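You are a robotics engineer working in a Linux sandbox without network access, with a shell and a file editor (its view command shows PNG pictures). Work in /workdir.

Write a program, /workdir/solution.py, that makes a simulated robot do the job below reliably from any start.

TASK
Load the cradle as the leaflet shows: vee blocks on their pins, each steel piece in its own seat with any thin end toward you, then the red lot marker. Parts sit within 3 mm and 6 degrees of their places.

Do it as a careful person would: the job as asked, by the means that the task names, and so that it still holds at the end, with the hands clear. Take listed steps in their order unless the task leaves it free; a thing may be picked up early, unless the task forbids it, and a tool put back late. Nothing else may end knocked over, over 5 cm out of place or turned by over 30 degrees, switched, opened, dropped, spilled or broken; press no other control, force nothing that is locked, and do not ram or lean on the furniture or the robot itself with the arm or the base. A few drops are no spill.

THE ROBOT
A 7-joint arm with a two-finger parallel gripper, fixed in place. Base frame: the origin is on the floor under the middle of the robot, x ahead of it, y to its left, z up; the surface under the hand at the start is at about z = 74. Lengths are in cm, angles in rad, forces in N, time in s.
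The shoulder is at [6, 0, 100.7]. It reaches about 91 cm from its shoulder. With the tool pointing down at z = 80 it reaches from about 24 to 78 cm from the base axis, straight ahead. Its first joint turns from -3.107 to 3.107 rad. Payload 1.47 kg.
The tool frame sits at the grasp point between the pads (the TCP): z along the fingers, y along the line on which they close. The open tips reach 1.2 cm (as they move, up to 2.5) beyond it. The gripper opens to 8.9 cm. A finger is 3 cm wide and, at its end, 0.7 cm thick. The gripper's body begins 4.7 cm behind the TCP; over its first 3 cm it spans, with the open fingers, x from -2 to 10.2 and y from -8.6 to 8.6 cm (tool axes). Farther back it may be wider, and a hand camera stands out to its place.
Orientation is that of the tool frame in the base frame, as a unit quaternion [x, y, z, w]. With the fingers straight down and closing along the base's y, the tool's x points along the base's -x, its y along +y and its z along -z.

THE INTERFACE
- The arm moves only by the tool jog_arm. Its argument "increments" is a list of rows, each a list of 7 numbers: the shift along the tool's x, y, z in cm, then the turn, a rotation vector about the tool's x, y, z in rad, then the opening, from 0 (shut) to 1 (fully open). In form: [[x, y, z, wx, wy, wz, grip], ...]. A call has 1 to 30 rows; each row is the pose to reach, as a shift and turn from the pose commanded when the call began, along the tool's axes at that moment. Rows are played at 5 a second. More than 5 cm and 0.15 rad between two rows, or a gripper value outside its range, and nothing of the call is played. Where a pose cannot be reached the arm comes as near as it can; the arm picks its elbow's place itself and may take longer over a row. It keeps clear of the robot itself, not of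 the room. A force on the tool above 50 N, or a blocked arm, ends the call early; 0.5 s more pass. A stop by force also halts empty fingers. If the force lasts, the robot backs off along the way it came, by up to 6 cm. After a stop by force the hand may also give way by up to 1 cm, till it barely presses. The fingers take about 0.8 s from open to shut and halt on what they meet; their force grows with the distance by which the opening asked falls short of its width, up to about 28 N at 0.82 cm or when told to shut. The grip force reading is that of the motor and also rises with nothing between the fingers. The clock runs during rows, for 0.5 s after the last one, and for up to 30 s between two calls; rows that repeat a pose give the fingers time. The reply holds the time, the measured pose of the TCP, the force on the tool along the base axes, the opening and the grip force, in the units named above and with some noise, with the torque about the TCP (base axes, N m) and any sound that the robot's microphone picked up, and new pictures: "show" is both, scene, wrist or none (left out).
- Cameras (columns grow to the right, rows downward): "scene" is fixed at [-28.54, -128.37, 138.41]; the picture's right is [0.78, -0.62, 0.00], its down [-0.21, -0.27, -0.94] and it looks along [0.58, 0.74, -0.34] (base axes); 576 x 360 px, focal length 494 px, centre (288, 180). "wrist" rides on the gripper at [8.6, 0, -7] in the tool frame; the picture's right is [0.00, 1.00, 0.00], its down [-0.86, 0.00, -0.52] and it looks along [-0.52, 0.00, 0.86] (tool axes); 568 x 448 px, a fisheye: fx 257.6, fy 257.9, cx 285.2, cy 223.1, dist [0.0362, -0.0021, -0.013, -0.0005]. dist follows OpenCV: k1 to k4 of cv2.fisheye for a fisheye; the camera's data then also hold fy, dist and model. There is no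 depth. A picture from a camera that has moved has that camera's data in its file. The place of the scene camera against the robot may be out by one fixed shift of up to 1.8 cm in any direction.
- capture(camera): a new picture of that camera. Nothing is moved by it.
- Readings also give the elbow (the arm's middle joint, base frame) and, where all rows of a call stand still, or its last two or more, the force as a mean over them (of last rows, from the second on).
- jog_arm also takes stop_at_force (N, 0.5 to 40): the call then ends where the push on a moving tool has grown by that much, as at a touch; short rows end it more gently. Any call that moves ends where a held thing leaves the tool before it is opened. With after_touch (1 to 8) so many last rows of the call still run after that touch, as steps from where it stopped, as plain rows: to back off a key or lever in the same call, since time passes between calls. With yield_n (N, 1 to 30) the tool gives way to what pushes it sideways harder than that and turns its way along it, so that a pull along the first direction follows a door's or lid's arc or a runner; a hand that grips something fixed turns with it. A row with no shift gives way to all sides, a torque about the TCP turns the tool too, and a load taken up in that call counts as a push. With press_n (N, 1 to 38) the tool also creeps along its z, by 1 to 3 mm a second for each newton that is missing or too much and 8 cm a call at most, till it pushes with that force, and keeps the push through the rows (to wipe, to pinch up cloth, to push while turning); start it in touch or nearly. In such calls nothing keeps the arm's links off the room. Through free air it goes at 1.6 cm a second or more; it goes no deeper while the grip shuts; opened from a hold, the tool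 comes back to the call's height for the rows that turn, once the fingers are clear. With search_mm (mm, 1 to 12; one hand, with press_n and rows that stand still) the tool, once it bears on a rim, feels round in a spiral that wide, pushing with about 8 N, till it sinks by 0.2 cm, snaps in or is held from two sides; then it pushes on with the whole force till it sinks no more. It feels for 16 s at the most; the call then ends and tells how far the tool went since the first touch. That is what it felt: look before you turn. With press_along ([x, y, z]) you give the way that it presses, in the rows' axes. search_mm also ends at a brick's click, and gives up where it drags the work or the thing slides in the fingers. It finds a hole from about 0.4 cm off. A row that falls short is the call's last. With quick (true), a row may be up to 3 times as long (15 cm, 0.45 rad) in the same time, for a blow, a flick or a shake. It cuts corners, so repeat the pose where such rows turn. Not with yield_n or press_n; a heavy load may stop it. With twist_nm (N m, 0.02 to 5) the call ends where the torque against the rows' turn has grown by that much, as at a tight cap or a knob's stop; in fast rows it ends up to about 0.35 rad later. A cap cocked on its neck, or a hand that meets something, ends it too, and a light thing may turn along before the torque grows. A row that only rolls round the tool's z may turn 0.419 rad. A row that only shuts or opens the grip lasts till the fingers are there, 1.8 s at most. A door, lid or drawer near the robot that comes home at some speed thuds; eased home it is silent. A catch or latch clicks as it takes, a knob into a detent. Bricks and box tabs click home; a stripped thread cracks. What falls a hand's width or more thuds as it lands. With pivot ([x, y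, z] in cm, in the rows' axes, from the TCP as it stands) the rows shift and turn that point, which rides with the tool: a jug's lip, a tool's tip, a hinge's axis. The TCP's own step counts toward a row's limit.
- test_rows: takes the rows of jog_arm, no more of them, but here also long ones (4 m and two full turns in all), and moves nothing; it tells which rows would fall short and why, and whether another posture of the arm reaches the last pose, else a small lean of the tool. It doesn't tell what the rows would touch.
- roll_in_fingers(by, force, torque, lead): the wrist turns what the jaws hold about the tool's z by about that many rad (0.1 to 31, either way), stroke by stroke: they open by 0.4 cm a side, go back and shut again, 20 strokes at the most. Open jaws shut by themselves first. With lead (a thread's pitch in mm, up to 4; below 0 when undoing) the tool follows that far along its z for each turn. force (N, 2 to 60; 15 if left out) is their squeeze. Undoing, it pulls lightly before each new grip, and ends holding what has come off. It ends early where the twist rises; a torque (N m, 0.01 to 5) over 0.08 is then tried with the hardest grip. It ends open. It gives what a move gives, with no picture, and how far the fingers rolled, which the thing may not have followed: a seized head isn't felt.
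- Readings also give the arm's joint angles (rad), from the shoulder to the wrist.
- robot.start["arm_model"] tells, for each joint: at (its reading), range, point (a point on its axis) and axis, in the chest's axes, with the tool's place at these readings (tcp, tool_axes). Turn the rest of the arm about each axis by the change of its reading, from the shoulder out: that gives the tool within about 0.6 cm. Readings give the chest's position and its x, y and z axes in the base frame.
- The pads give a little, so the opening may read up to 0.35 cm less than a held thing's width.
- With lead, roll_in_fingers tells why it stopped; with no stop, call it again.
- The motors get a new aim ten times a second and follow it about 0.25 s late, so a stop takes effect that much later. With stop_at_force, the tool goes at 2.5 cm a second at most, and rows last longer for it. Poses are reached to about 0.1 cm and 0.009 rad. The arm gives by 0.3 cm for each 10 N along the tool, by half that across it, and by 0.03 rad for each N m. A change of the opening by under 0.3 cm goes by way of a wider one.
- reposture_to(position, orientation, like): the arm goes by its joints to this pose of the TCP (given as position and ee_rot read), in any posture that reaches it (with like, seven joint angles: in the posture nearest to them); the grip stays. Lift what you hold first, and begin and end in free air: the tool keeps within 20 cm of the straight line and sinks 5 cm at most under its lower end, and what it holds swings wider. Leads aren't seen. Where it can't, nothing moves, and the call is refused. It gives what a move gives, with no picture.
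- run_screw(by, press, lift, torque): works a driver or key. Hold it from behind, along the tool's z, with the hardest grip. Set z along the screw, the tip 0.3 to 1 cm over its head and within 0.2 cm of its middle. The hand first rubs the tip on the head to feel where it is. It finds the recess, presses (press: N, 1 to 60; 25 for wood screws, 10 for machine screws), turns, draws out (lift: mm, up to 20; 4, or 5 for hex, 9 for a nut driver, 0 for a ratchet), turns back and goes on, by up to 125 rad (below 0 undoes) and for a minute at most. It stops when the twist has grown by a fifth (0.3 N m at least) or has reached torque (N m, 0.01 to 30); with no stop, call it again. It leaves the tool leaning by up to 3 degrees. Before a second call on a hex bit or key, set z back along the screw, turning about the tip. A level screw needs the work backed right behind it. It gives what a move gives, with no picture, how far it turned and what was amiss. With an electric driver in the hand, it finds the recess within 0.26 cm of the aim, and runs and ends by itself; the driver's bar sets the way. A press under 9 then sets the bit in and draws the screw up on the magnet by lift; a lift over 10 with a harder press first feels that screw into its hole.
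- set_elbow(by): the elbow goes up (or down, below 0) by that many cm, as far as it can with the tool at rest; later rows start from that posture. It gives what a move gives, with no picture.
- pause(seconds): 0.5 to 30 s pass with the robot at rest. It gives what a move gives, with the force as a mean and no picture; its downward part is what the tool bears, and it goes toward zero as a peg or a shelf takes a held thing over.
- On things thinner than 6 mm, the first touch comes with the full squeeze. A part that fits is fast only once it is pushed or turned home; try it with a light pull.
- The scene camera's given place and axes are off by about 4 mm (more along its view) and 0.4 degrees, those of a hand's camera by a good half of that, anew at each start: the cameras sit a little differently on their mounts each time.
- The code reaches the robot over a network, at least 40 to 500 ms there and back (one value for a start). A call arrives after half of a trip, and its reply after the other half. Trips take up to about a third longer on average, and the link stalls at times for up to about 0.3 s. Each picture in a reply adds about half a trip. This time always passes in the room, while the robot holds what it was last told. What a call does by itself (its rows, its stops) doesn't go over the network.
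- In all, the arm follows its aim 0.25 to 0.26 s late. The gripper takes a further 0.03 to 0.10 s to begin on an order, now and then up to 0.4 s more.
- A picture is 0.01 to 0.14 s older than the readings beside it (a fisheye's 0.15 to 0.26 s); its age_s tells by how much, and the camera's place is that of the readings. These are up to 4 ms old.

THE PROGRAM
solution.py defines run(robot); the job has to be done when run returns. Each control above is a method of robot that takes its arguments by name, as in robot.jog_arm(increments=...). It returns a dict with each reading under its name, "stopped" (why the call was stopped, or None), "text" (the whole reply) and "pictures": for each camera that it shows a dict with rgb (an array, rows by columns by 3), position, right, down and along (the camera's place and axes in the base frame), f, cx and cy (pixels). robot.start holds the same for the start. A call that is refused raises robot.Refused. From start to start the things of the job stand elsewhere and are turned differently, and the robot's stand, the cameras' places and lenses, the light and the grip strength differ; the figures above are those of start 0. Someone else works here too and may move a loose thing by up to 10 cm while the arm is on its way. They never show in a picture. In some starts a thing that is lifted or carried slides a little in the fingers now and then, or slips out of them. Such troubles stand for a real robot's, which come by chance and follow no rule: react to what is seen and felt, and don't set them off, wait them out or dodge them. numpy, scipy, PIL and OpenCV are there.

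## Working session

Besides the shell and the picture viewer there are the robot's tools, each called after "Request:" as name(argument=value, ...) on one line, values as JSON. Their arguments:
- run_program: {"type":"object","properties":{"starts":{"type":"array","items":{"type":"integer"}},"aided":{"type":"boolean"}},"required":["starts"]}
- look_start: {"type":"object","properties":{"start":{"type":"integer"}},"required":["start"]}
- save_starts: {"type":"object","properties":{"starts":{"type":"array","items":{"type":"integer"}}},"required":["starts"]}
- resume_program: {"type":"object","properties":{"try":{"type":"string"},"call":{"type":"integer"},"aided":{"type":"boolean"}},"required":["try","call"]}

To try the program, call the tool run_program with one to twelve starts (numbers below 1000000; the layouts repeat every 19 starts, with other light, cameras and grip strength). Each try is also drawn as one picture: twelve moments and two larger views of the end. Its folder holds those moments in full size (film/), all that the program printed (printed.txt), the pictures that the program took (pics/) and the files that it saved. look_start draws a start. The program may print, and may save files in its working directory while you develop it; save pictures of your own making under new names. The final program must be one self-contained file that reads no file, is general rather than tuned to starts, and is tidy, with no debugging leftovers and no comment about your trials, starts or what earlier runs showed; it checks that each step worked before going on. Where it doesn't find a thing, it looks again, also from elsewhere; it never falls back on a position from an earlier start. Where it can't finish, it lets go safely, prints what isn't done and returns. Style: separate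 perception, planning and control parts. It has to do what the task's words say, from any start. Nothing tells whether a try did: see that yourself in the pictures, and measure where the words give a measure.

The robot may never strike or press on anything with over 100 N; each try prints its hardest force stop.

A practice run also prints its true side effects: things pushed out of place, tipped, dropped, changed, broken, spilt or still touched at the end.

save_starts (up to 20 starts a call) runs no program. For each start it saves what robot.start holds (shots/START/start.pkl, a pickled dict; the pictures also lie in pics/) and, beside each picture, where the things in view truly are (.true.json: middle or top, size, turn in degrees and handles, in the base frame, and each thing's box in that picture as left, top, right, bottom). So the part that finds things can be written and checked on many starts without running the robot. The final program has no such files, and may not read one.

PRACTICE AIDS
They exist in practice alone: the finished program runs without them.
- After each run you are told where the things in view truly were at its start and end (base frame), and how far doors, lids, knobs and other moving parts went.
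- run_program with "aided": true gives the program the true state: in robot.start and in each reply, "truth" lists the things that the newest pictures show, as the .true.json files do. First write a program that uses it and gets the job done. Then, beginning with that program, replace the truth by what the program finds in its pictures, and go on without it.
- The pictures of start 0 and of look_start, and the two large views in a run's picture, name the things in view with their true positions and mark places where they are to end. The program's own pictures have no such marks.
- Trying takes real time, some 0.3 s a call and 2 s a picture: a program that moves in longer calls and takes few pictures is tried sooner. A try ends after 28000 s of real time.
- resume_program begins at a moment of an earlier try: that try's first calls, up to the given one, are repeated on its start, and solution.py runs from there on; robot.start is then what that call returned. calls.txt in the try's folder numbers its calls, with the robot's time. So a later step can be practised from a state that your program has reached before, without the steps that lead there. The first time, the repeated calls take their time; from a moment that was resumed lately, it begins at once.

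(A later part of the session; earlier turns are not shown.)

View /workdir/tmp/m1.png

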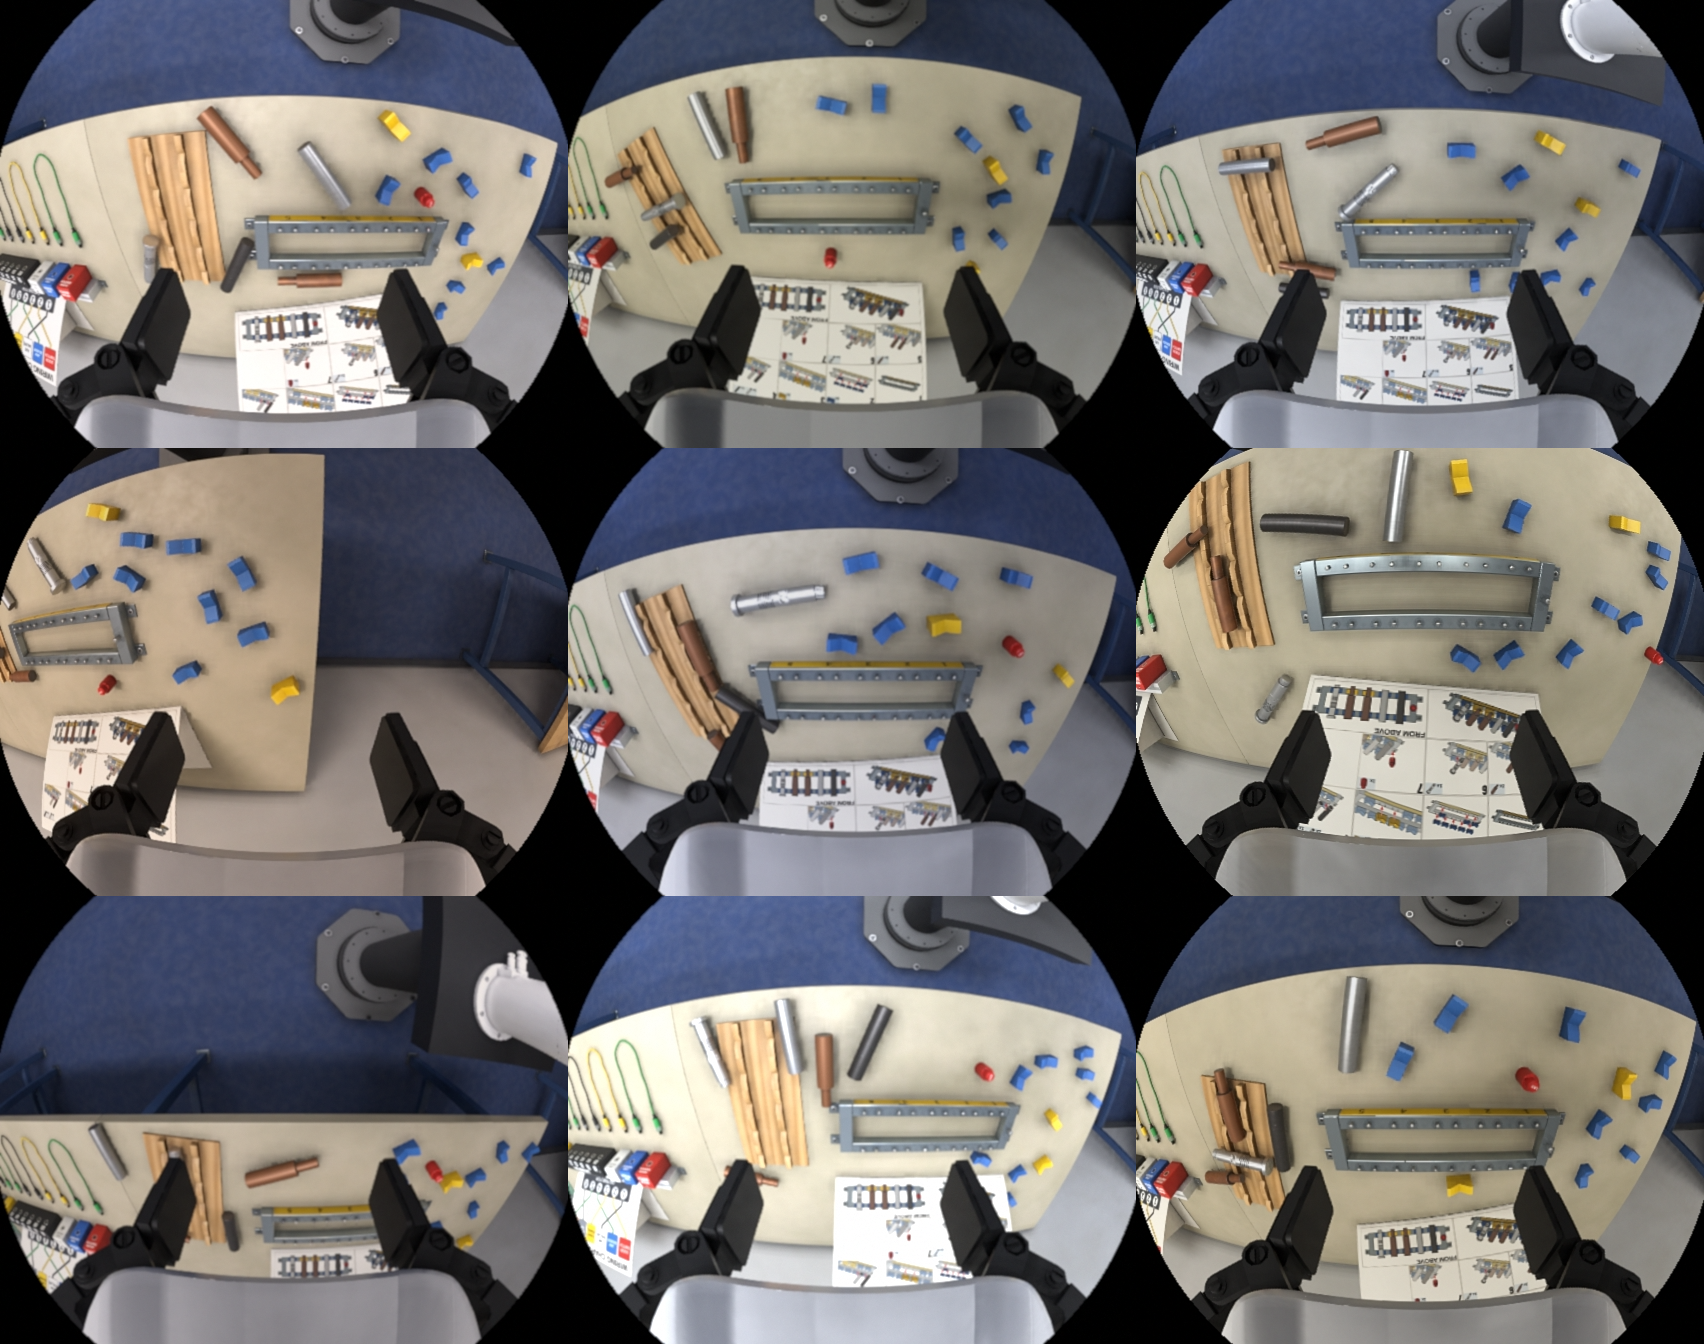

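View /workdir/tmp/m2.png

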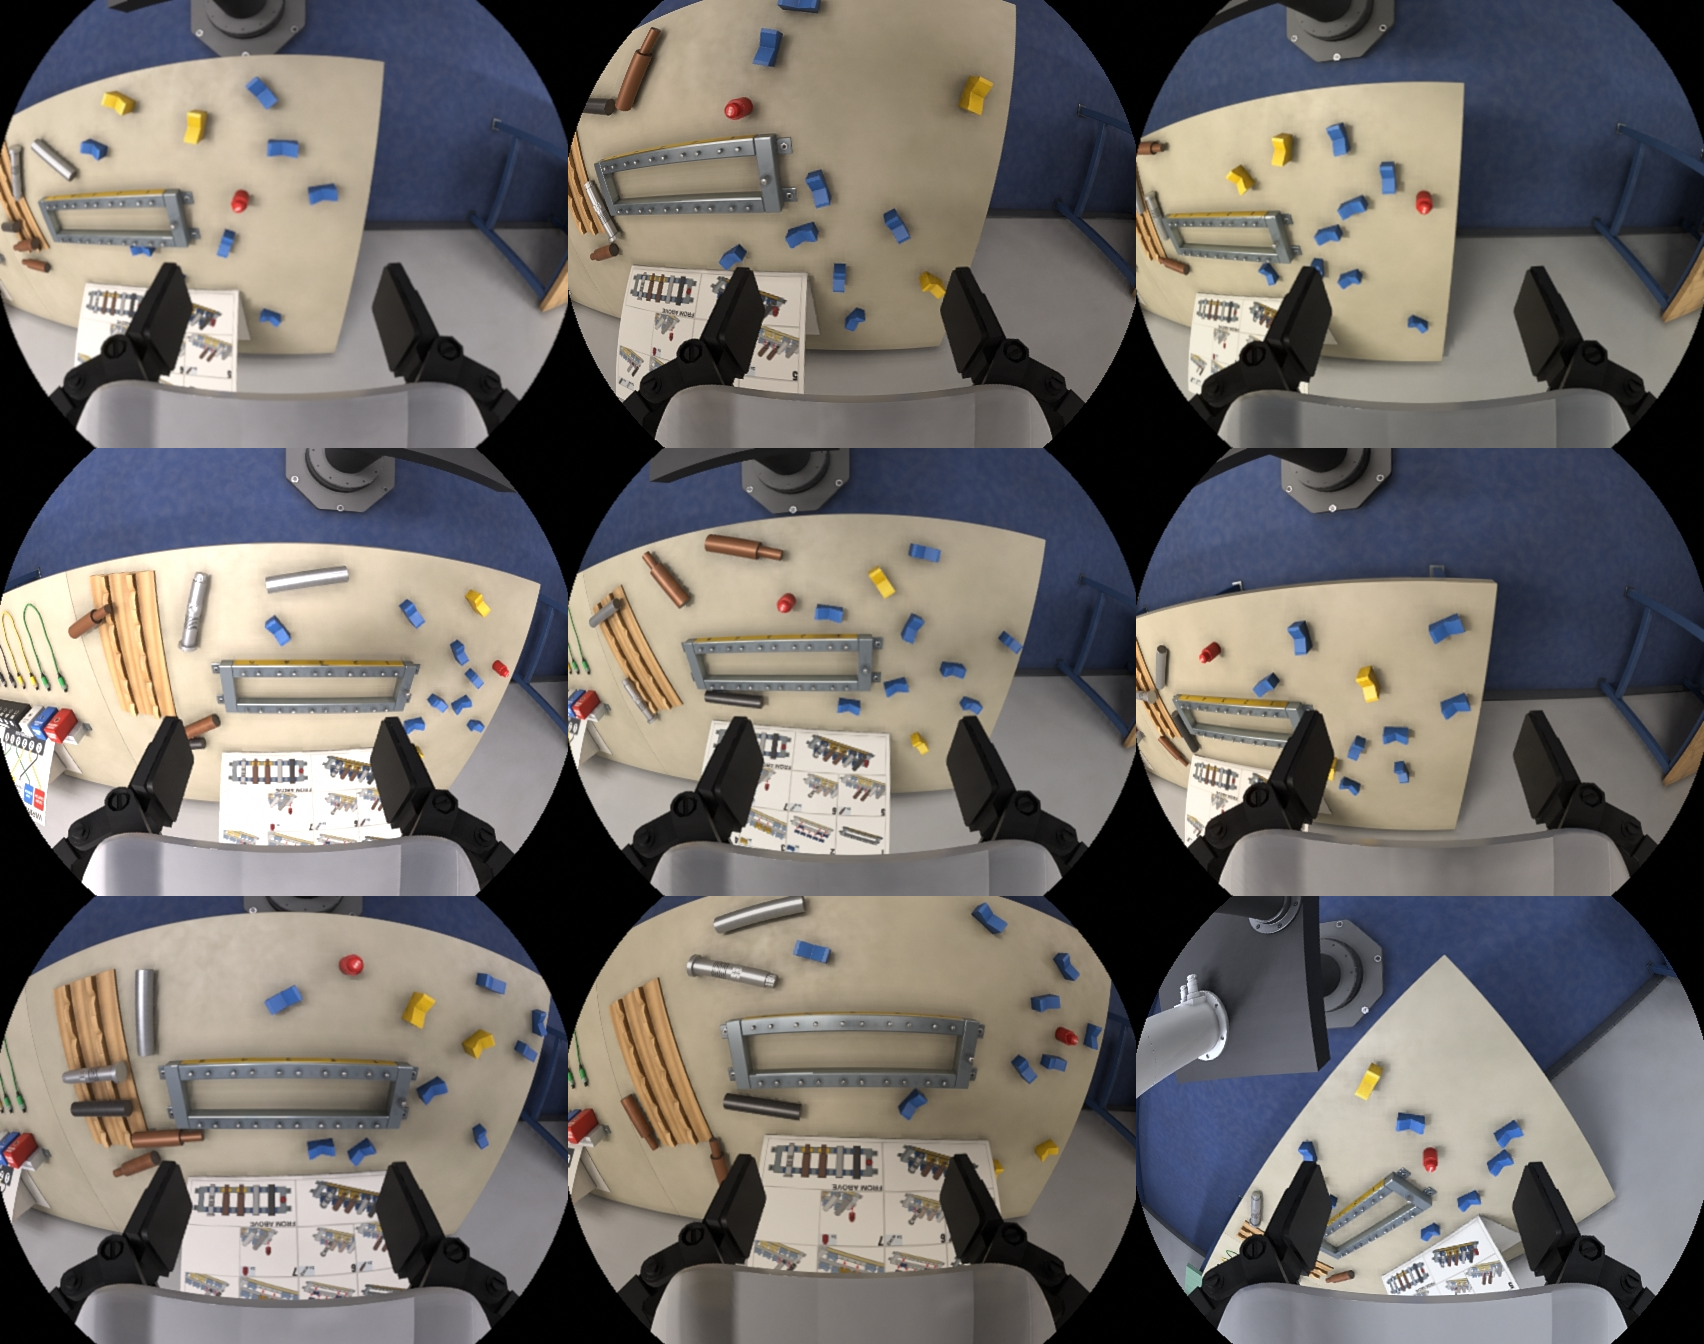

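View /workdir/tmp/m3.png

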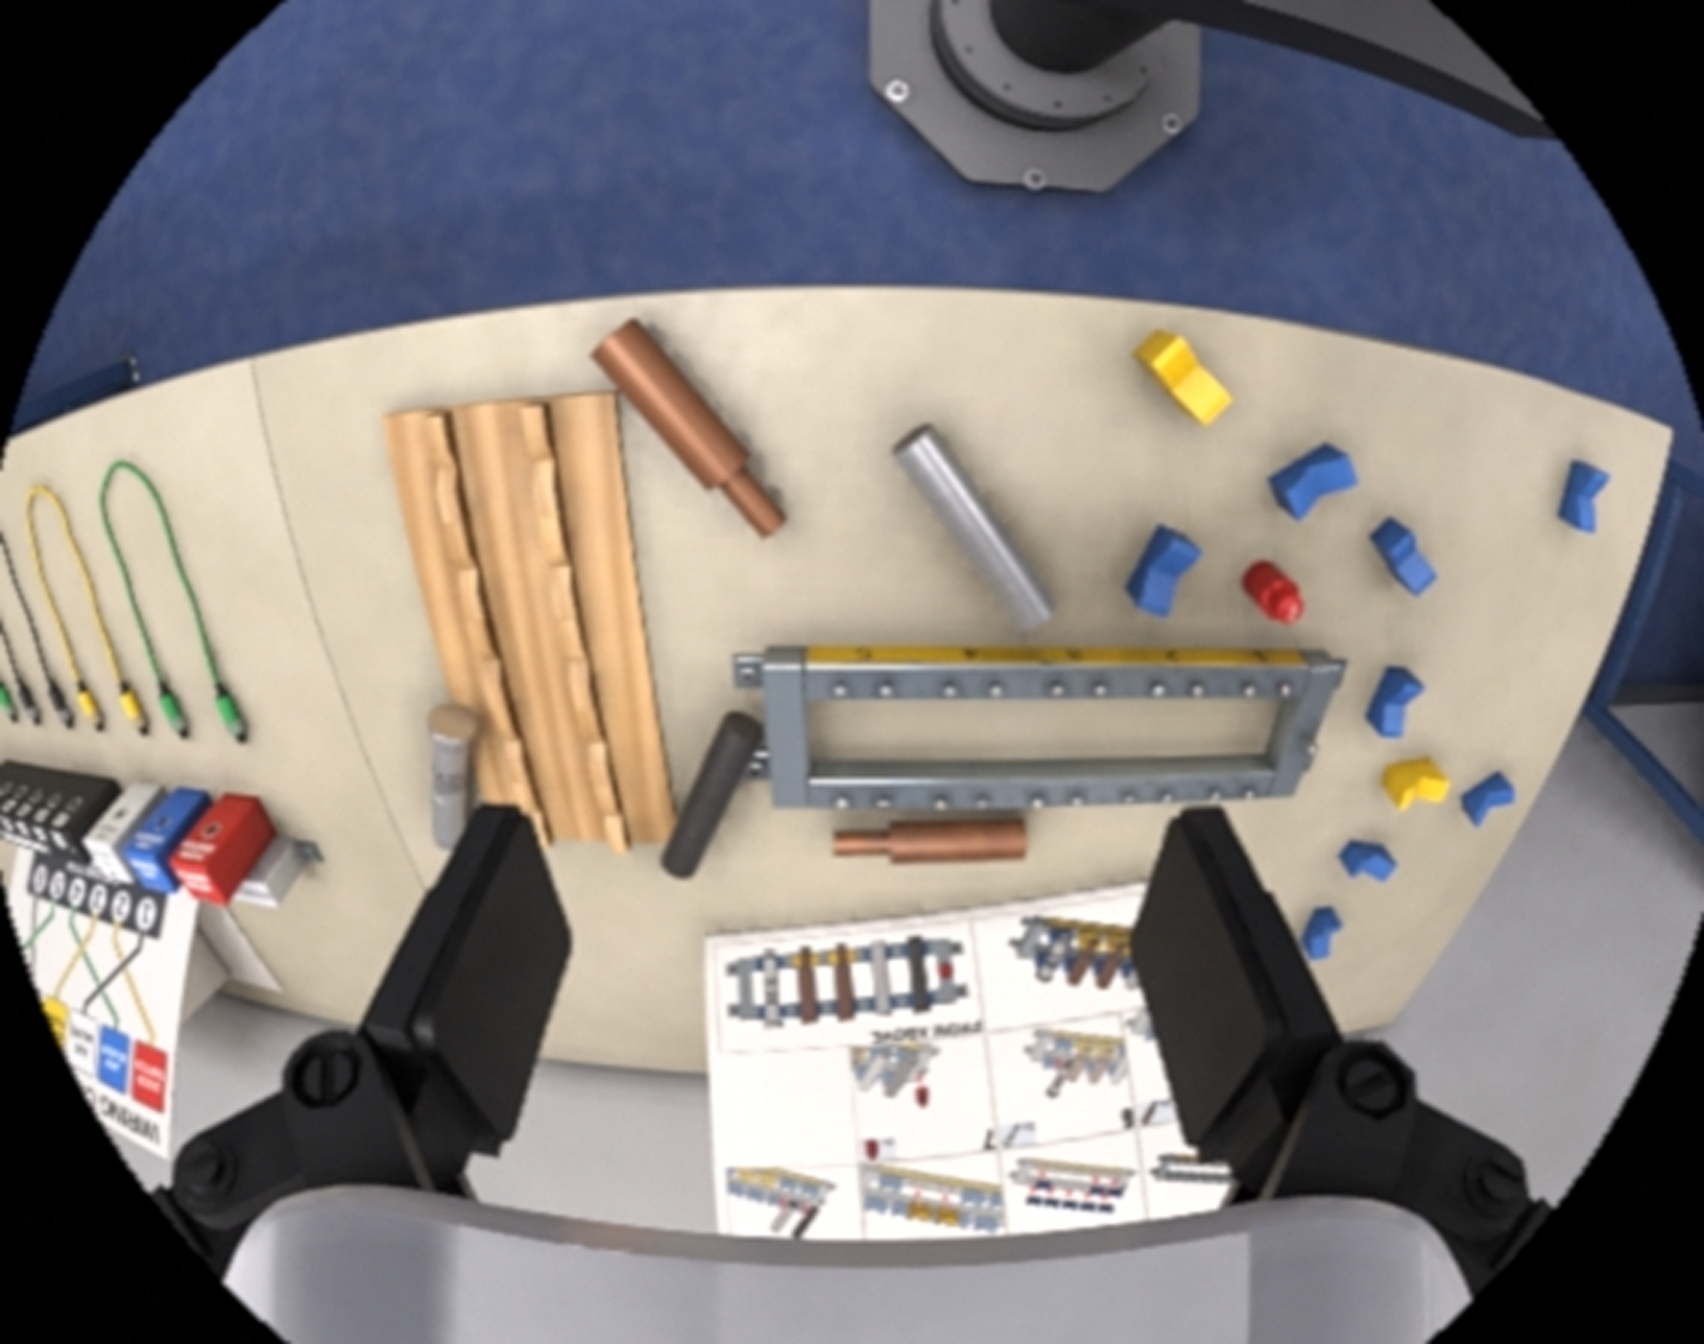

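View /workdir/tmp/m4.png

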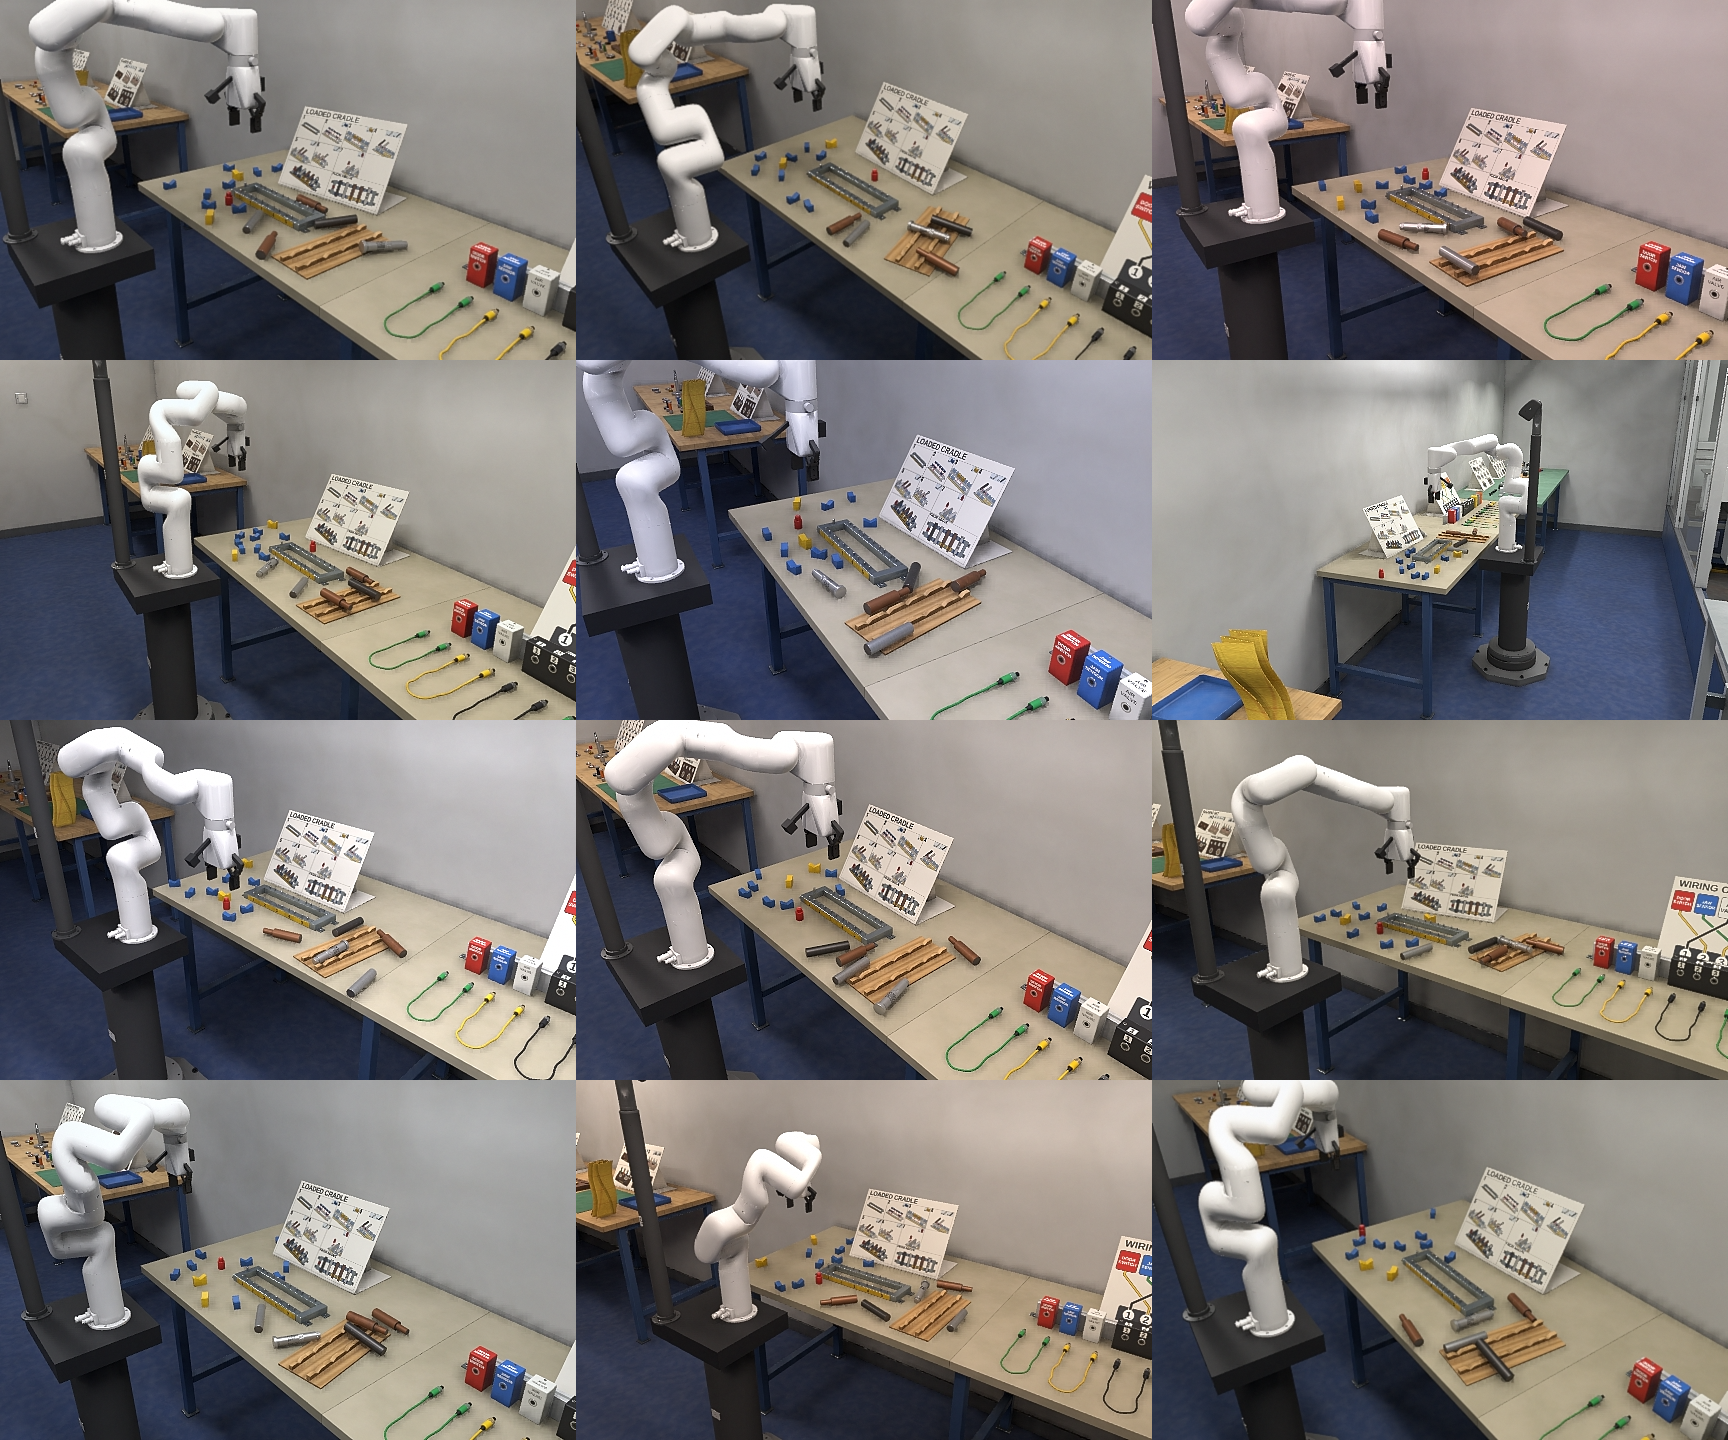

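```bash
cd /workdir; cat > tmp/tab.py <<'E'
import json,pickle,numpy as np
for s in range(19):
    d=pickle.load(open(f'shots/{s}/start.pkl','rb'))
    th={}
    for c in('scene','wrist'):
        for t in json.load(open(f'shots/{s}/pics/000_{c}.true.json'))['things']:
            th[(t['name'],tuple(t['centre']))]=t
    w=d['pictures']['wrist']
    print('==',s,len(th),d['position'],d['ee_rot'],d['joint angles'],d['chest position'],d['chest axes'][0])
    print('   ',w['f'],w['fy'],w['cx'],w['cy'],w['dist'],np.round(w['position']-d['position'],2))
    bl=[t for t in th.values() if 'vee' in t['name'] or 'marker' in t['name']]
    r=[np.hypot(t['centre'][0]-6,t['centre'][1]) for t in bl]
    print('    blocks r %.0f..%.0f'%(min(r),max(r)),'tilts',set(t['tilt'] for t in bl),set((t['name'][:3],)+tuple(t['size'])+tuple(t['foot_top_z']) for t in bl))
    print('    '+' | '.join('%s %s y%d t%d'%(t['name'][:5],t['centre'],t['yaw'],t['tilt']) for t in th.values() if t not in bl))
E
python3 tmp/tab.py
```

```text
== 0 16 [39.68, -23.81, 107.13] [0.0, 1.0, 0.0, 0.0] [-0.705, -0.227, 0.079, 1.979, 0.017, 1.388, 2.51] [-0.01, 0.0, 100.72] [1.0, 0.0004, 0.0]
    257.6 257.9 285.2 223.1 [ 0.0362 -0.0021 -0.013  -0.0005] [-8.48  0.    7.1 ]
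    blocks r 32..78 tilts {0} {('lot', 2.6, 2.6, 4.4, 74.0, 78.4), ('low', 4.4, 2.0, 2.6, 74.0, 76.6), ('hig', 4.4, 2.0, 3.3, 74.0, 77.3)}
    dark  [64.5, -33.4, 75.7] y-116 t12 | brigh [46.0, -17.4, 75.3] y126 t0 | rusty [68.2, -18.8, 75.5] y1 t0 | rusty [40.6, -32.0, 75.5] y127 t15 | flang [64.1, -52.5, 75.7] y67 t6
== 1 16 [45.82, -6.57, 109.74] [-0.001, 1.0, 0.0, 0.0] [-1.691, -0.759, 1.014, 1.88, 0.63, 1.698, 2.403] [0.0, 0.01, 100.7] [1.0, 0.0004, 0.0]
    257.6 257.9 285.2 223.1 [ 0.0362 -0.0021 -0.013  -0.0005] [-8.6  -0.01  7.08]
    blocks r 34..72 tilts {0} {('lot', 2.6, 2.6, 4.4, 74.0, 78.4), ('low', 4.4, 2.0, 2.6, 74.0, 76.6), ('hig', 4.4, 2.0, 3.3, 74.0, 77.3)}
    dark  [65.9, -50.2, 76.7] y-152 t13 | brigh [43.0, -32.0, 75.3] y107 t0 | rusty [43.6, -25.7, 75.5] y90 t0 | rusty [50.2, -57.7, 76.3] y-169 t7 | flang [58.5, -47.6, 76.6] y17 t0
== 2 16 [27.72, -29.27, 109.79] [0.0, 1.0, 0.0, 0.0] [-0.942, -0.379, 0.007, 2.04, 0.003, 1.48, 2.204] [0.01, 0.0, 100.7] [1.0, 0.0004, 0.0]
    257.6 257.9 285.2 223.1 [ 0.0362 -0.0021 -0.013  -0.0005] [-8.62  0.05  7.09]
    blocks r 23..61 tilts {0} {('lot', 2.6, 2.6, 4.4, 74.0, 78.4), ('low', 4.4, 2.0, 2.6, 74.0, 76.6), ('hig', 4.4, 2.0, 3.3, 74.0, 77.3)}
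    dark  [63.3, -58.0, 75.4] y176 t0 | brigh [30.9, -61.7, 76.7] y-1 t0 | rusty [55.5, -54.4, 76.3] y-17 t7 | rusty [27.1, -41.9, 75.5] y12 t0 | flang [37.5, -38.3, 75.4] y-139 t3
== 3 16 [42.86, 28.41, 104.74] [0.0, 1.0, 0.0, 0.0] [0.651, -0.049, 0.005, 1.864, 0.0, 1.325, -2.485] [0.03, 0.01, 100.7] [1.0, 0.0004, 0.0]
    257.6 257.9 285.2 223.1 [ 0.0362 -0.0021 -0.013  -0.0005] [-8.51  0.04  7.09]
    blocks r 23..61 tilts {0} {('lot', 2.6, 2.6, 4.4, 74.0, 78.4), ('low', 4.4, 2.0, 2.6, 74.0, 76.6), ('hig', 4.4, 2.0, 3.3, 74.0, 77.3)}
    dark  [50.8, -49.8, 76.8] y4 t0 | brigh [35.2, -35.2, 75.3] y-50 t0 | rusty [58.1, -38.9, 75.5] y2 t0 | rusty [38.5, -51.9, 76.9] y4 t0 | flang [33.7, -15.1, 75.4] y-55 t3
== 4 16 [42.52, -18.25, 102.61] [0.0, 1.0, 0.0, 0.0] [-0.764, -0.246, 0.271, 2.117, 0.068, 1.262, 2.618] [-0.0, -0.03, 100.71] [1.0, 0.0004, 0.0]
    257.6 257.9 285.2 223.1 [ 0.0362 -0.0021 -0.013  -0.0005] [-8.51 -0.02  7.08]
    blocks r 33..73 tilts {0} {('lot', 2.6, 2.6, 4.4, 74.0, 78.4), ('low', 4.4, 2.0, 2.6, 74.0, 76.6), ('hig', 4.4, 2.0, 3.3, 74.0, 77.3)}
    dark  [63.2, -37.8, 75.7] y100 t94 | brigh [44.5, -56.9, 75.9] y-80 t0 | rusty [75.9, -45.9, 75.7] y106 t5 | rusty [51.9, -44.2, 76.1] y100 t0 | flang [42.8, -28.9, 75.4] y-174 t3
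== 5 16 [43.85, 17.88, 104.3] [0.0, 1.0, 0.0, 0.0] [1.452, -0.344, -0.871, 2.032, -0.267, 1.344, -2.47] [0.01, -0.0, 100.69] [1.0, 0.0004, 0.0]
    257.6 257.9 285.2 223.1 [ 0.0362 -0.0021 -0.013  -0.0005] [-8.51  0.05  7.09]
    blocks r 32..81 tilts {0} {('lot', 2.6, 2.6, 4.4, 74.0, 78.4), ('low', 4.4, 2.0, 2.6, 74.0, 76.6), ('hig', 4.4, 2.0, 3.3, 74.0, 77.3)}
    dark  [33.3, 1.6, 75.4] y-11 t0 | brigh [30.8, 14.9, 75.3] y-97 t0 | rusty [41.7, -15.1, 76.1] y-91 t15 | rusty [31.8, -22.7, 76.0] y-166 t15 | flang [63.6, -11.1, 75.4] y-134 t3
== 6 15 [15.89, -34.51, 100.96] [0.0, 1.0, 0.0, 0.0] [-1.297, -0.4, 0.003, 2.309, 0.002, 1.232, 1.848] [0.02, 0.0, 100.69] [1.0, 0.0004, 0.0]
    257.6 257.9 285.2 223.1 [ 0.0362 -0.0021 -0.013  -0.0005] [-8.62 -0.08  7.1 ]
    blocks r 31..67 tilts {0} {('lot', 2.6, 2.6, 4.4, 74.0, 78.4), ('low', 4.4, 2.0, 2.6, 74.0, 76.6), ('hig', 4.4, 2.0, 3.3, 74.0, 77.3)}
    dark  [57.0, -46.4, 75.4] y-92 t150 | brigh [35.0, -69.1, 75.3] y-82 t15 | rusty [57.5, -62.8, 76.1] y159 t15 | rusty [37.6, -34.9, 75.5] y-160 t0 | flang [39.5, -53.7, 76.0] y-94 t15
== 7 16 [35.82, -26.9, 109.52] [0.0, 1.0, 0.0, 0.0] [-0.642, -0.257, -0.077, 1.941, -0.019, 1.457, 2.426] [0.0, 0.01, 100.69] [1.0, 0.0, 0.0]
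    257.6 257.9 285.2 223.1 [ 0.0362 -0.0021 -0.013  -0.0005] [-8.62  0.03  7.07]
    blocks r 35..75 tilts {0} {('lot', 2.6, 2.6, 4.4, 74.0, 78.4), ('low', 4.4, 2.0, 2.6, 74.0, 76.6), ('hig', 4.4, 2.0, 3.3, 74.0, 77.3)}
    dark  [37.8, -24.1, 75.4] y-112 t0 | brigh [36.4, -37.2, 75.9] y97 t0 | rusty [68.2, -50.3, 75.5] y166 t0 | rusty [42.8, -31.5, 75.5] y90 t0 | flang [38.4, -52.0, 75.8] y105 t2
== 8 16 [43.93, -14.49, 100.93] [0.0, 1.0, 0.0, 0.0] [-0.787, -0.257, 0.38, 2.168, 0.101, 1.215, 2.69] [0.01, 0.01, 100.7] [1.0, 0.0004, 0.0]
    257.6 257.9 285.2 223.1 [ 0.0362 -0.0021 -0.013  -0.0005] [-8.62  0.    7.09]
    blocks r 34..65 tilts {0} {('lot', 2.6, 2.6, 4.4, 74.0, 78.4), ('low', 4.4, 2.0, 2.6, 74.0, 76.6), ('hig', 4.4, 2.0, 3.3, 74.0, 77.3)}
    dark  [58.9, -38.9, 75.4] y-101 t91 | brigh [41.0, -23.5, 75.3] y-101 t0 | rusty [69.2, -57.1, 76.1] y-170 t6 | rusty [51.8, -47.1, 76.1] y-94 t0 | flang [63.2, -49.0, 76.6] y-10 t0
== 9 16 [40.9, 14.63, 105.16] [0.0, 1.0, 0.0, 0.0] [1.234, -0.463, -0.675, 2.133, -0.288, 1.388, -2.477] [-0.02, -0.0, 100.71] [1.0, 0.0004, 0.0]
    257.6 257.9 285.2 223.1 [ 0.0362 -0.0021 -0.013  -0.0005] [-8.61 -0.07  7.1 ]
    blocks r 29..75 tilts {0} {('lot', 2.6, 2.6, 4.4, 74.0, 78.4), ('low', 4.4, 2.0, 2.6, 74.0, 76.6), ('hig', 4.4, 2.0, 3.3, 74.0, 77.3)}
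    dark  [55.3, -58.5, 76.6] y10 t19 | brigh [40.5, -30.1, 75.3] y-40 t0 | rusty [60.9, -54.1, 76.9] y8 t0 | rusty [68.5, -56.4, 75.5] y-4 t0 | flang [41.7, -45.8, 75.8] y66 t0
== 10 16 [46.09, 7.23, 100.23] [0.0, 1.0, 0.0, 0.0] [1.574, -0.684, -1.11, 2.14, -0.614, 1.389, -2.442] [-0.0, -0.01, 100.69] [1.0, 0.0004, 0.0]
    257.6 257.9 285.2 223.1 [ 0.0362 -0.0021 -0.013  -0.0005] [-8.53 -0.03  7.07]
    blocks r 21..74 tilts {0} {('lot', 2.6, 2.6, 4.4, 74.0, 78.4), ('low', 4.4, 2.0, 2.6, 74.0, 76.6), ('hig', 4.4, 2.0, 3.3, 74.0, 77.3)}
    dark  [33.2, -37.7, 75.4] y163 t0 | brigh [43.8, -63.0, 75.3] y95 t0 | rusty [65.0, -51.5, 75.5] y13 t0 | rusty [30.9, -23.6, 75.5] y-131 t0 | flang [53.8, -43.7, 75.4] y91 t100
== 11 16 [42.01, 32.97, 105.13] [0.0, 1.0, 0.0, 0.0] [0.709, 0.03, 0.033, 1.765, -0.002, 1.347, -2.4] [0.0, -0.01, 100.67] [1.0, 0.0, 0.0]
    257.6 257.9 285.2 223.1 [ 0.0362 -0.0021 -0.013  -0.0005] [-8.6  -0.06  7.1 ]
    blocks r 38..83 tilts {0} {('lot', 2.6, 2.6, 4.4, 74.0, 78.4), ('low', 4.4, 2.0, 2.6, 74.0, 76.6), ('hig', 4.4, 2.0, 3.3, 74.0, 77.3)}
    dark  [47.1, -49.9, 76.6] y-178 t18 | brigh [45.8, -39.6, 75.9] y-98 t0 | rusty [69.0, -36.6, 75.5] y-11 t0 | rusty [36.6, -26.1, 75.5] y171 t0 | flang [53.8, -32.5, 75.4] y85 t3
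== 12 16 [40.33, -22.69, 107.8] [0.0, 1.0, 0.0, 0.0] [-0.71, -0.229, 0.112, 1.962, 0.026, 1.407, 2.534] [0.01, -0.01, 100.69] [1.0, 0.0004, 0.0]
    257.6 257.9 285.2 223.1 [ 0.0362 -0.0021 -0.013  -0.0005] [-8.53 -0.08  7.07]
    blocks r 37..75 tilts {0} {('lot', 2.6, 2.6, 4.4, 74.0, 78.4), ('low', 4.4, 2.0, 2.6, 74.0, 76.6), ('hig', 4.4, 2.0, 3.3, 74.0, 77.3)}
    dark  [75.8, -47.5, 75.4] y11 t0 | brigh [39.0, -19.2, 75.3] y-170 t0 | rusty [70.4, -42.5, 75.5] y-151 t112 | rusty [43.9, -59.7, 76.3] y-161 t7 | flang [44.0, -37.6, 75.4] y-108 t3
== 13 16 [39.58, 23.97, 109.24] [0.0, 1.0, 0.0, 0.0] [0.833, -0.225, -0.185, 1.915, -0.042, 1.449, -2.485] [-0.02, -0.01, 100.69] [1.0, 0.0004, 0.0]
    257.6 257.9 285.2 223.1 [ 0.0362 -0.0021 -0.013  -0.0005] [-8.51 -0.02  7.04]
    blocks r 39..79 tilts {0} {('lot', 2.6, 2.6, 4.4, 74.0, 78.4), ('low', 4.4, 2.0, 2.6, 74.0, 76.6), ('hig', 4.4, 2.0, 3.3, 74.0, 77.3)}
    dark  [62.5, -1.5, 75.4] y175 t0 | brigh [40.0, -30.8, 76.7] y14 t0 | rusty [35.8, -10.5, 75.5] y-55 t0 | rusty [32.9, 6.6, 75.5] y164 t0 | flang [64.1, -31.2, 75.8] y-72 t0
== 14 16 [40.18, 33.85, 100.92] [-0.001, 1.0, 0.0, 0.0] [0.726, 0.014, 0.054, 1.902, 0.0, 1.225, -2.361] [-0.01, -0.01, 100.71] [1.0, 0.0004, 0.0]
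    257.6 257.9 285.2 223.1 [ 0.0362 -0.0021 -0.013  -0.0005] [-8.59 -0.08  7.09]
    blocks r 42..79 tilts {0} {('lot', 2.6, 2.6, 4.4, 74.0, 78.4), ('low', 4.4, 2.0, 2.6, 74.0, 76.6), ('hig', 4.4, 2.0, 3.3, 74.0, 77.3)}
    dark  [70.4, -28.2, 75.4] y-94 t0 | brigh [51.0, -24.6, 75.3] y49 t0 | rusty [80.8, -43.7, 75.5] y118 t0 | rusty [50.1, -51.7, 75.7] y-17 t6 | flang [58.6, -40.8, 76.6] y0 t0
== 15 16 [45.87, -6.42, 102.77] [-0.001, 1.0, 0.0, 0.0] [-1.655, -0.819, 1.08, 2.075, 0.7, 1.541, 2.37] [-0.0, 0.01, 100.71] [1.0, 0.0004, 0.0]
    257.6 257.9 285.2 223.1 [ 0.0362 -0.0021 -0.013  -0.0005] [-8.54 -0.08  7.09]
    blocks r 30..65 tilts {0} {('lot', 2.6, 2.6, 4.4, 74.0, 78.4), ('low', 4.4, 2.0, 2.6, 74.0, 76.6), ('hig', 4.4, 2.0, 3.3, 74.0, 77.3)}
    dark  [55.3, -38.5, 76.8] y0 t0 | brigh [40.8, -26.4, 75.3] y82 t0 | rusty [69.3, -36.7, 75.5] y23 t0 | rusty [61.9, -26.7, 75.7] y-178 t5 | flang [49.1, -38.3, 76.6] y0 t0
== 16 16 [47.38, -20.97, 103.73] [0.0, 1.0, 0.0, 0.0] [-0.48, -0.052, 0.009, 1.897, 0.0, 1.295, 2.67] [0.02, -0.01, 100.71] [1.0, 0.0004, 0.0]
    257.6 257.9 285.2 223.1 [ 0.0362 -0.0021 -0.013  -0.0005] [-8.61  0.04  7.01]
    blocks r 22..68 tilts {0} {('lot', 2.6, 2.6, 4.4, 74.0, 78.4), ('low', 4.4, 2.0, 2.6, 74.0, 76.6), ('hig', 4.4, 2.0, 3.3, 74.0, 77.3)}
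    dark  [58.1, -35.8, 75.4] y-10 t0 | brigh [28.8, -33.4, 75.3] y-174 t0 | rusty [61.6, -65.4, 75.5] y104 t0 | rusty [71.4, -47.8, 75.5] y-95 t0 | flang [36.8, -37.6, 75.4] y161 t3
== 17 15 [11.44, 37.79, 103.4] [0.0, 1.0, 0.0, 0.0] [1.422, -0.328, 0.005, 2.18, 0.002, 1.29, -1.716] [-0.01, 0.01, 100.71] [1.0, 0.0, 0.0]
    257.6 257.9 285.2 223.1 [ 0.0362 -0.0021 -0.013  -0.0005] [-8.56 -0.08  7.11]
    blocks r 31..63 tilts {0} {('lot', 2.6, 2.6, 4.4, 74.0, 78.4), ('low', 4.4, 2.0, 2.6, 74.0, 76.6), ('hig', 4.4, 2.0, 3.3, 74.0, 77.3)}
    dark  [53.6, 8.5, 75.4] y-162 t0 | brigh [88.0, -7.2, 75.7] y-97 t4 | rusty [85.0, 10.7, 75.5] y37 t0 | rusty [71.7, -11.8, 76.9] y47 t0 | flang [51.0, -4.4, 75.4] y-117 t3
== 18 16 [44.86, -11.39, 100.26] [-0.001, 1.0, 0.0, 0.0] [-1.773, -0.82, 1.121, 2.131, 0.723, 1.478, 2.239] [0.01, -0.01, 100.68] [1.0, 0.0004, 0.0]
    257.6 257.9 285.2 223.1 [ 0.0362 -0.0021 -0.013  -0.0005] [-8.55  0.05  7.08]
    blocks r 23..72 tilts {0} {('lot', 2.6, 2.6, 4.4, 74.0, 78.4), ('low', 4.4, 2.0, 2.6, 74.0, 76.6), ('hig', 4.4, 2.0, 3.3, 74.0, 77.3)}
    dark  [51.6, -47.7, 76.8] y8 t0 | brigh [47.3, -58.6, 75.7] y-1 t4 | rusty [63.1, -47.0, 76.0] y-83 t16 | rusty [39.5, -50.7, 76.9] y8 t0 | flang [36.3, -22.6, 75.4] y146 t3
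```

```bash
cd /workdir; mkdir -p dev; cat > dev/base.py <<'E'
import numpy as np, cv2, pickle
from scipy.spatial.transform import Rotation as Rot
DOWN=np.diag([-1.,1,-1])
def Rz(a): return Rot.from_rotvec([0,0,a]).as_matrix()
def Ry(a): return Rot.from_rotvec([0,a,0]).as_matrix()
def Rx(a): return Rot.from_rotvec([a,0,0]).as_matrix()
CAMP=np.array([8.6,0,-7.0])
class Arm:
    def __init__(s,robot):
        s.r=robot; s.grip=1.0; s.upd(robot.start); s.n=0
    def upd(s,rep):
        s.rep=rep; s.p=np.array(rep['position']); s.R=Rot.from_quat(rep['ee_rot']).as_matrix(); return rep
    def rows(s,p,R,step=4.0,astep=0.13):
        d=s.R.T@(np.array(p)-s.p); w=Rot.from_matrix(s.R.T@R).as_rotvec()
        n=int(max(1,np.ceil(np.linalg.norm(d)/step),np.ceil(np.linalg.norm(w)/astep)))
        return [[*map(float,d*k/n),*map(float,w*k/n),s.grip] for k in range(1,n+1)]
    def go(s,p,R=None,step=4.0,**kw):
        R=s.R if R is None else R
        while True:
            rows=s.rows(p,R,step)
            rep=s.upd(s.r.jog_arm(increments=rows[:30],**kw))
            if len(rows)<=30 or rep['stopped']: break
        print('go',np.round(p,2),'->',rep['position'],'ang',np.round(Rot.from_matrix(s.R.T@R).as_rotvec(),4),'F',rep['contact_force'],rep['stopped'],'t',rep['time'],rep['joint angles'])
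        return rep
    def setgrip(s,g,n=1):
        s.grip=g; return s.upd(s.r.jog_arm(increments=[[0,0,0,0,0,0,g]]*n))
    def cam_at(s,c,R): return s.go(np.array(c)-R@CAMP,R)
    def snap(s,name=''):
        rep=s.r.capture(camera='wrist')
        pickle.dump((s.rep,rep),open(f'snap{s.n:02d}{name}.pkl','wb')); s.n+=1
        return rep
E
cat > dev/cam.py <<'E'
import numpy as np, cv2
class Cam:
    def __init__(s,p):
        s.p=p; s.rgb=p.get('rgb'); s.c=np.array(p['position'],float); s.R=np.array([p['right'],p['down'],p['along']],float)
        s.f=np.array([p['f'],p.get('fy',p['f'])]); s.cc=np.array([p['cx'],p['cy']]); s.k=p.get('dist')
    def proj(s,X):
        q=(np.asarray(X,float)-s.c)@s.R.T
        if s.k is None: return q[...,:2]/q[...,2:]*s.f+s.cc
        r=np.hypot(q[...,0],q[...,1])+1e-12; t=np.arctan2(r,q[...,2]); k=s.k; t2=t*t
        td=t*(1+t2*(k[0]+t2*(k[1]+t2*(k[2]+t2*k[3]))))
        return q[...,:2]*(td/r)[...,None]*s.f+s.cc
    def ray(s,uv):
        m=(np.asarray(uv,float)-s.cc)/s.f
        if s.k is None:
            d=np.concatenate([m,np.ones_like(m[...,:1])],-1); d/=np.linalg.norm(d,axis=-1,keepdims=True); return d@s.R
        td=np.linalg.norm(m,axis=-1)+1e-12; t=td.copy(); k=s.k
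        for _ in range(10):
            t2=t*t; t=td/(1+t2*(k[0]+t2*(k[1]+t2*(k[2]+t2*k[3]))))
        return np.concatenate([m*(np.sin(t)/td)[...,None],np.cos(t)[...,None]],-1)@s.R
    def onz(s,uv,z):
        d=s.ray(uv); return s.c+d*((z-s.c[2])/d[...,2:])
    def ortho(s,x0,x1,y0,y1,z,res=0.05):
        xs=np.arange(x1,x0,-res); ys=np.arange(y1,y0,-res)
        X,Y=np.meshgrid(xs,ys,indexing='ij'); uv=s.proj(np.stack([X,Y,np.full_like(X,z)],-1)).astype(np.float32)
        return cv2.remap(s.rgb,uv[...,0],uv[...,1],cv2.INTER_CUBIC)
E
cd dev; python3 -c "
from cam import *; import pickle
d=pickle.load(open('../shots/0/start.pkl','rb')); c=Cam(d['pictures']['wrist'])
for uv in [(706,936),(1145,882)]: print(c.onz(np.array(uv)/3,74))
for uv in [(765,650),(1330,655),(775,805),(1292,795)]: print(c.onz(np.array(uv)/3,76.5))
for uv in [(850,287),(1672,430),(1395,1020),(600,1065),(386,415),(615,392),(672,840)]: print(c.onz(np.array(uv)/3,74))
"
```

```text
[ 80.94528681 -35.92671026  74.        ]
[75.08741367 -0.83437436 74.        ]
[ 52.73475212 -28.88148589  76.5       ]
[52.86893708  6.42215074 76.5       ]
[ 64.25193361 -28.95983003  76.5       ]
[64.42698142  7.48877666 76.5       ]
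[ 33.35317079 -24.08665566  74.        ]
[33.40015837 40.41866448 74.        ]
[104.33920886  40.88224843  74.        ]
[104.15946801 -50.56297724  74.        ]
[ 38.39982057 -50.95800142  74.        ]
[ 38.39658575 -36.53904664  74.        ]
[ 70.03935848 -37.10291901  74.        ]
```

```bash
cd /workdir; cat dev/base.py > solution.py; cat >> solution.py <<'E'
def run(robot):
    a=Arm(robot)
    R=Rz(0.16)@Ry(-0.55)@DOWN
    a.cam_at([56,-20,104],R); a.snap('leaf')
    for y,x in((-29,65),(-19,63.5),(-9,62)):
        a.cam_at([x+3,y,105],R); a.snap('leaf')
        a.cam_at([x-1,y,93],R); a.snap('leaf')
    a.go([55,-10,100],DOWN)
    R=Ry(0.3)@DOWN
    a.cam_at([58,-11,104],R); a.snap('cr')
    for y in (-24,-11,3):
        a.cam_at([57,y,92],R); a.snap('cr')
    a.go([55,3,95],DOWN)
    a.go([54,3,83],DOWN); r=a.snap('cr')
    print(r['text'], r.keys())
    a.go([54,-11,83],DOWN); a.snap('cr')
    a.go([54,-24,83],DOWN); a.snap('cr')
    print(robot.test_rows(increments=[[-20,0,0,0,0,0,1],[-30,0,0,0,0,0,1]]))
    a.go([55,-44,90],DOWN); a.snap('rack')
    a.go([66,-48,90],DOWN); a.snap('rack')
E
```

```text
(no output)
```

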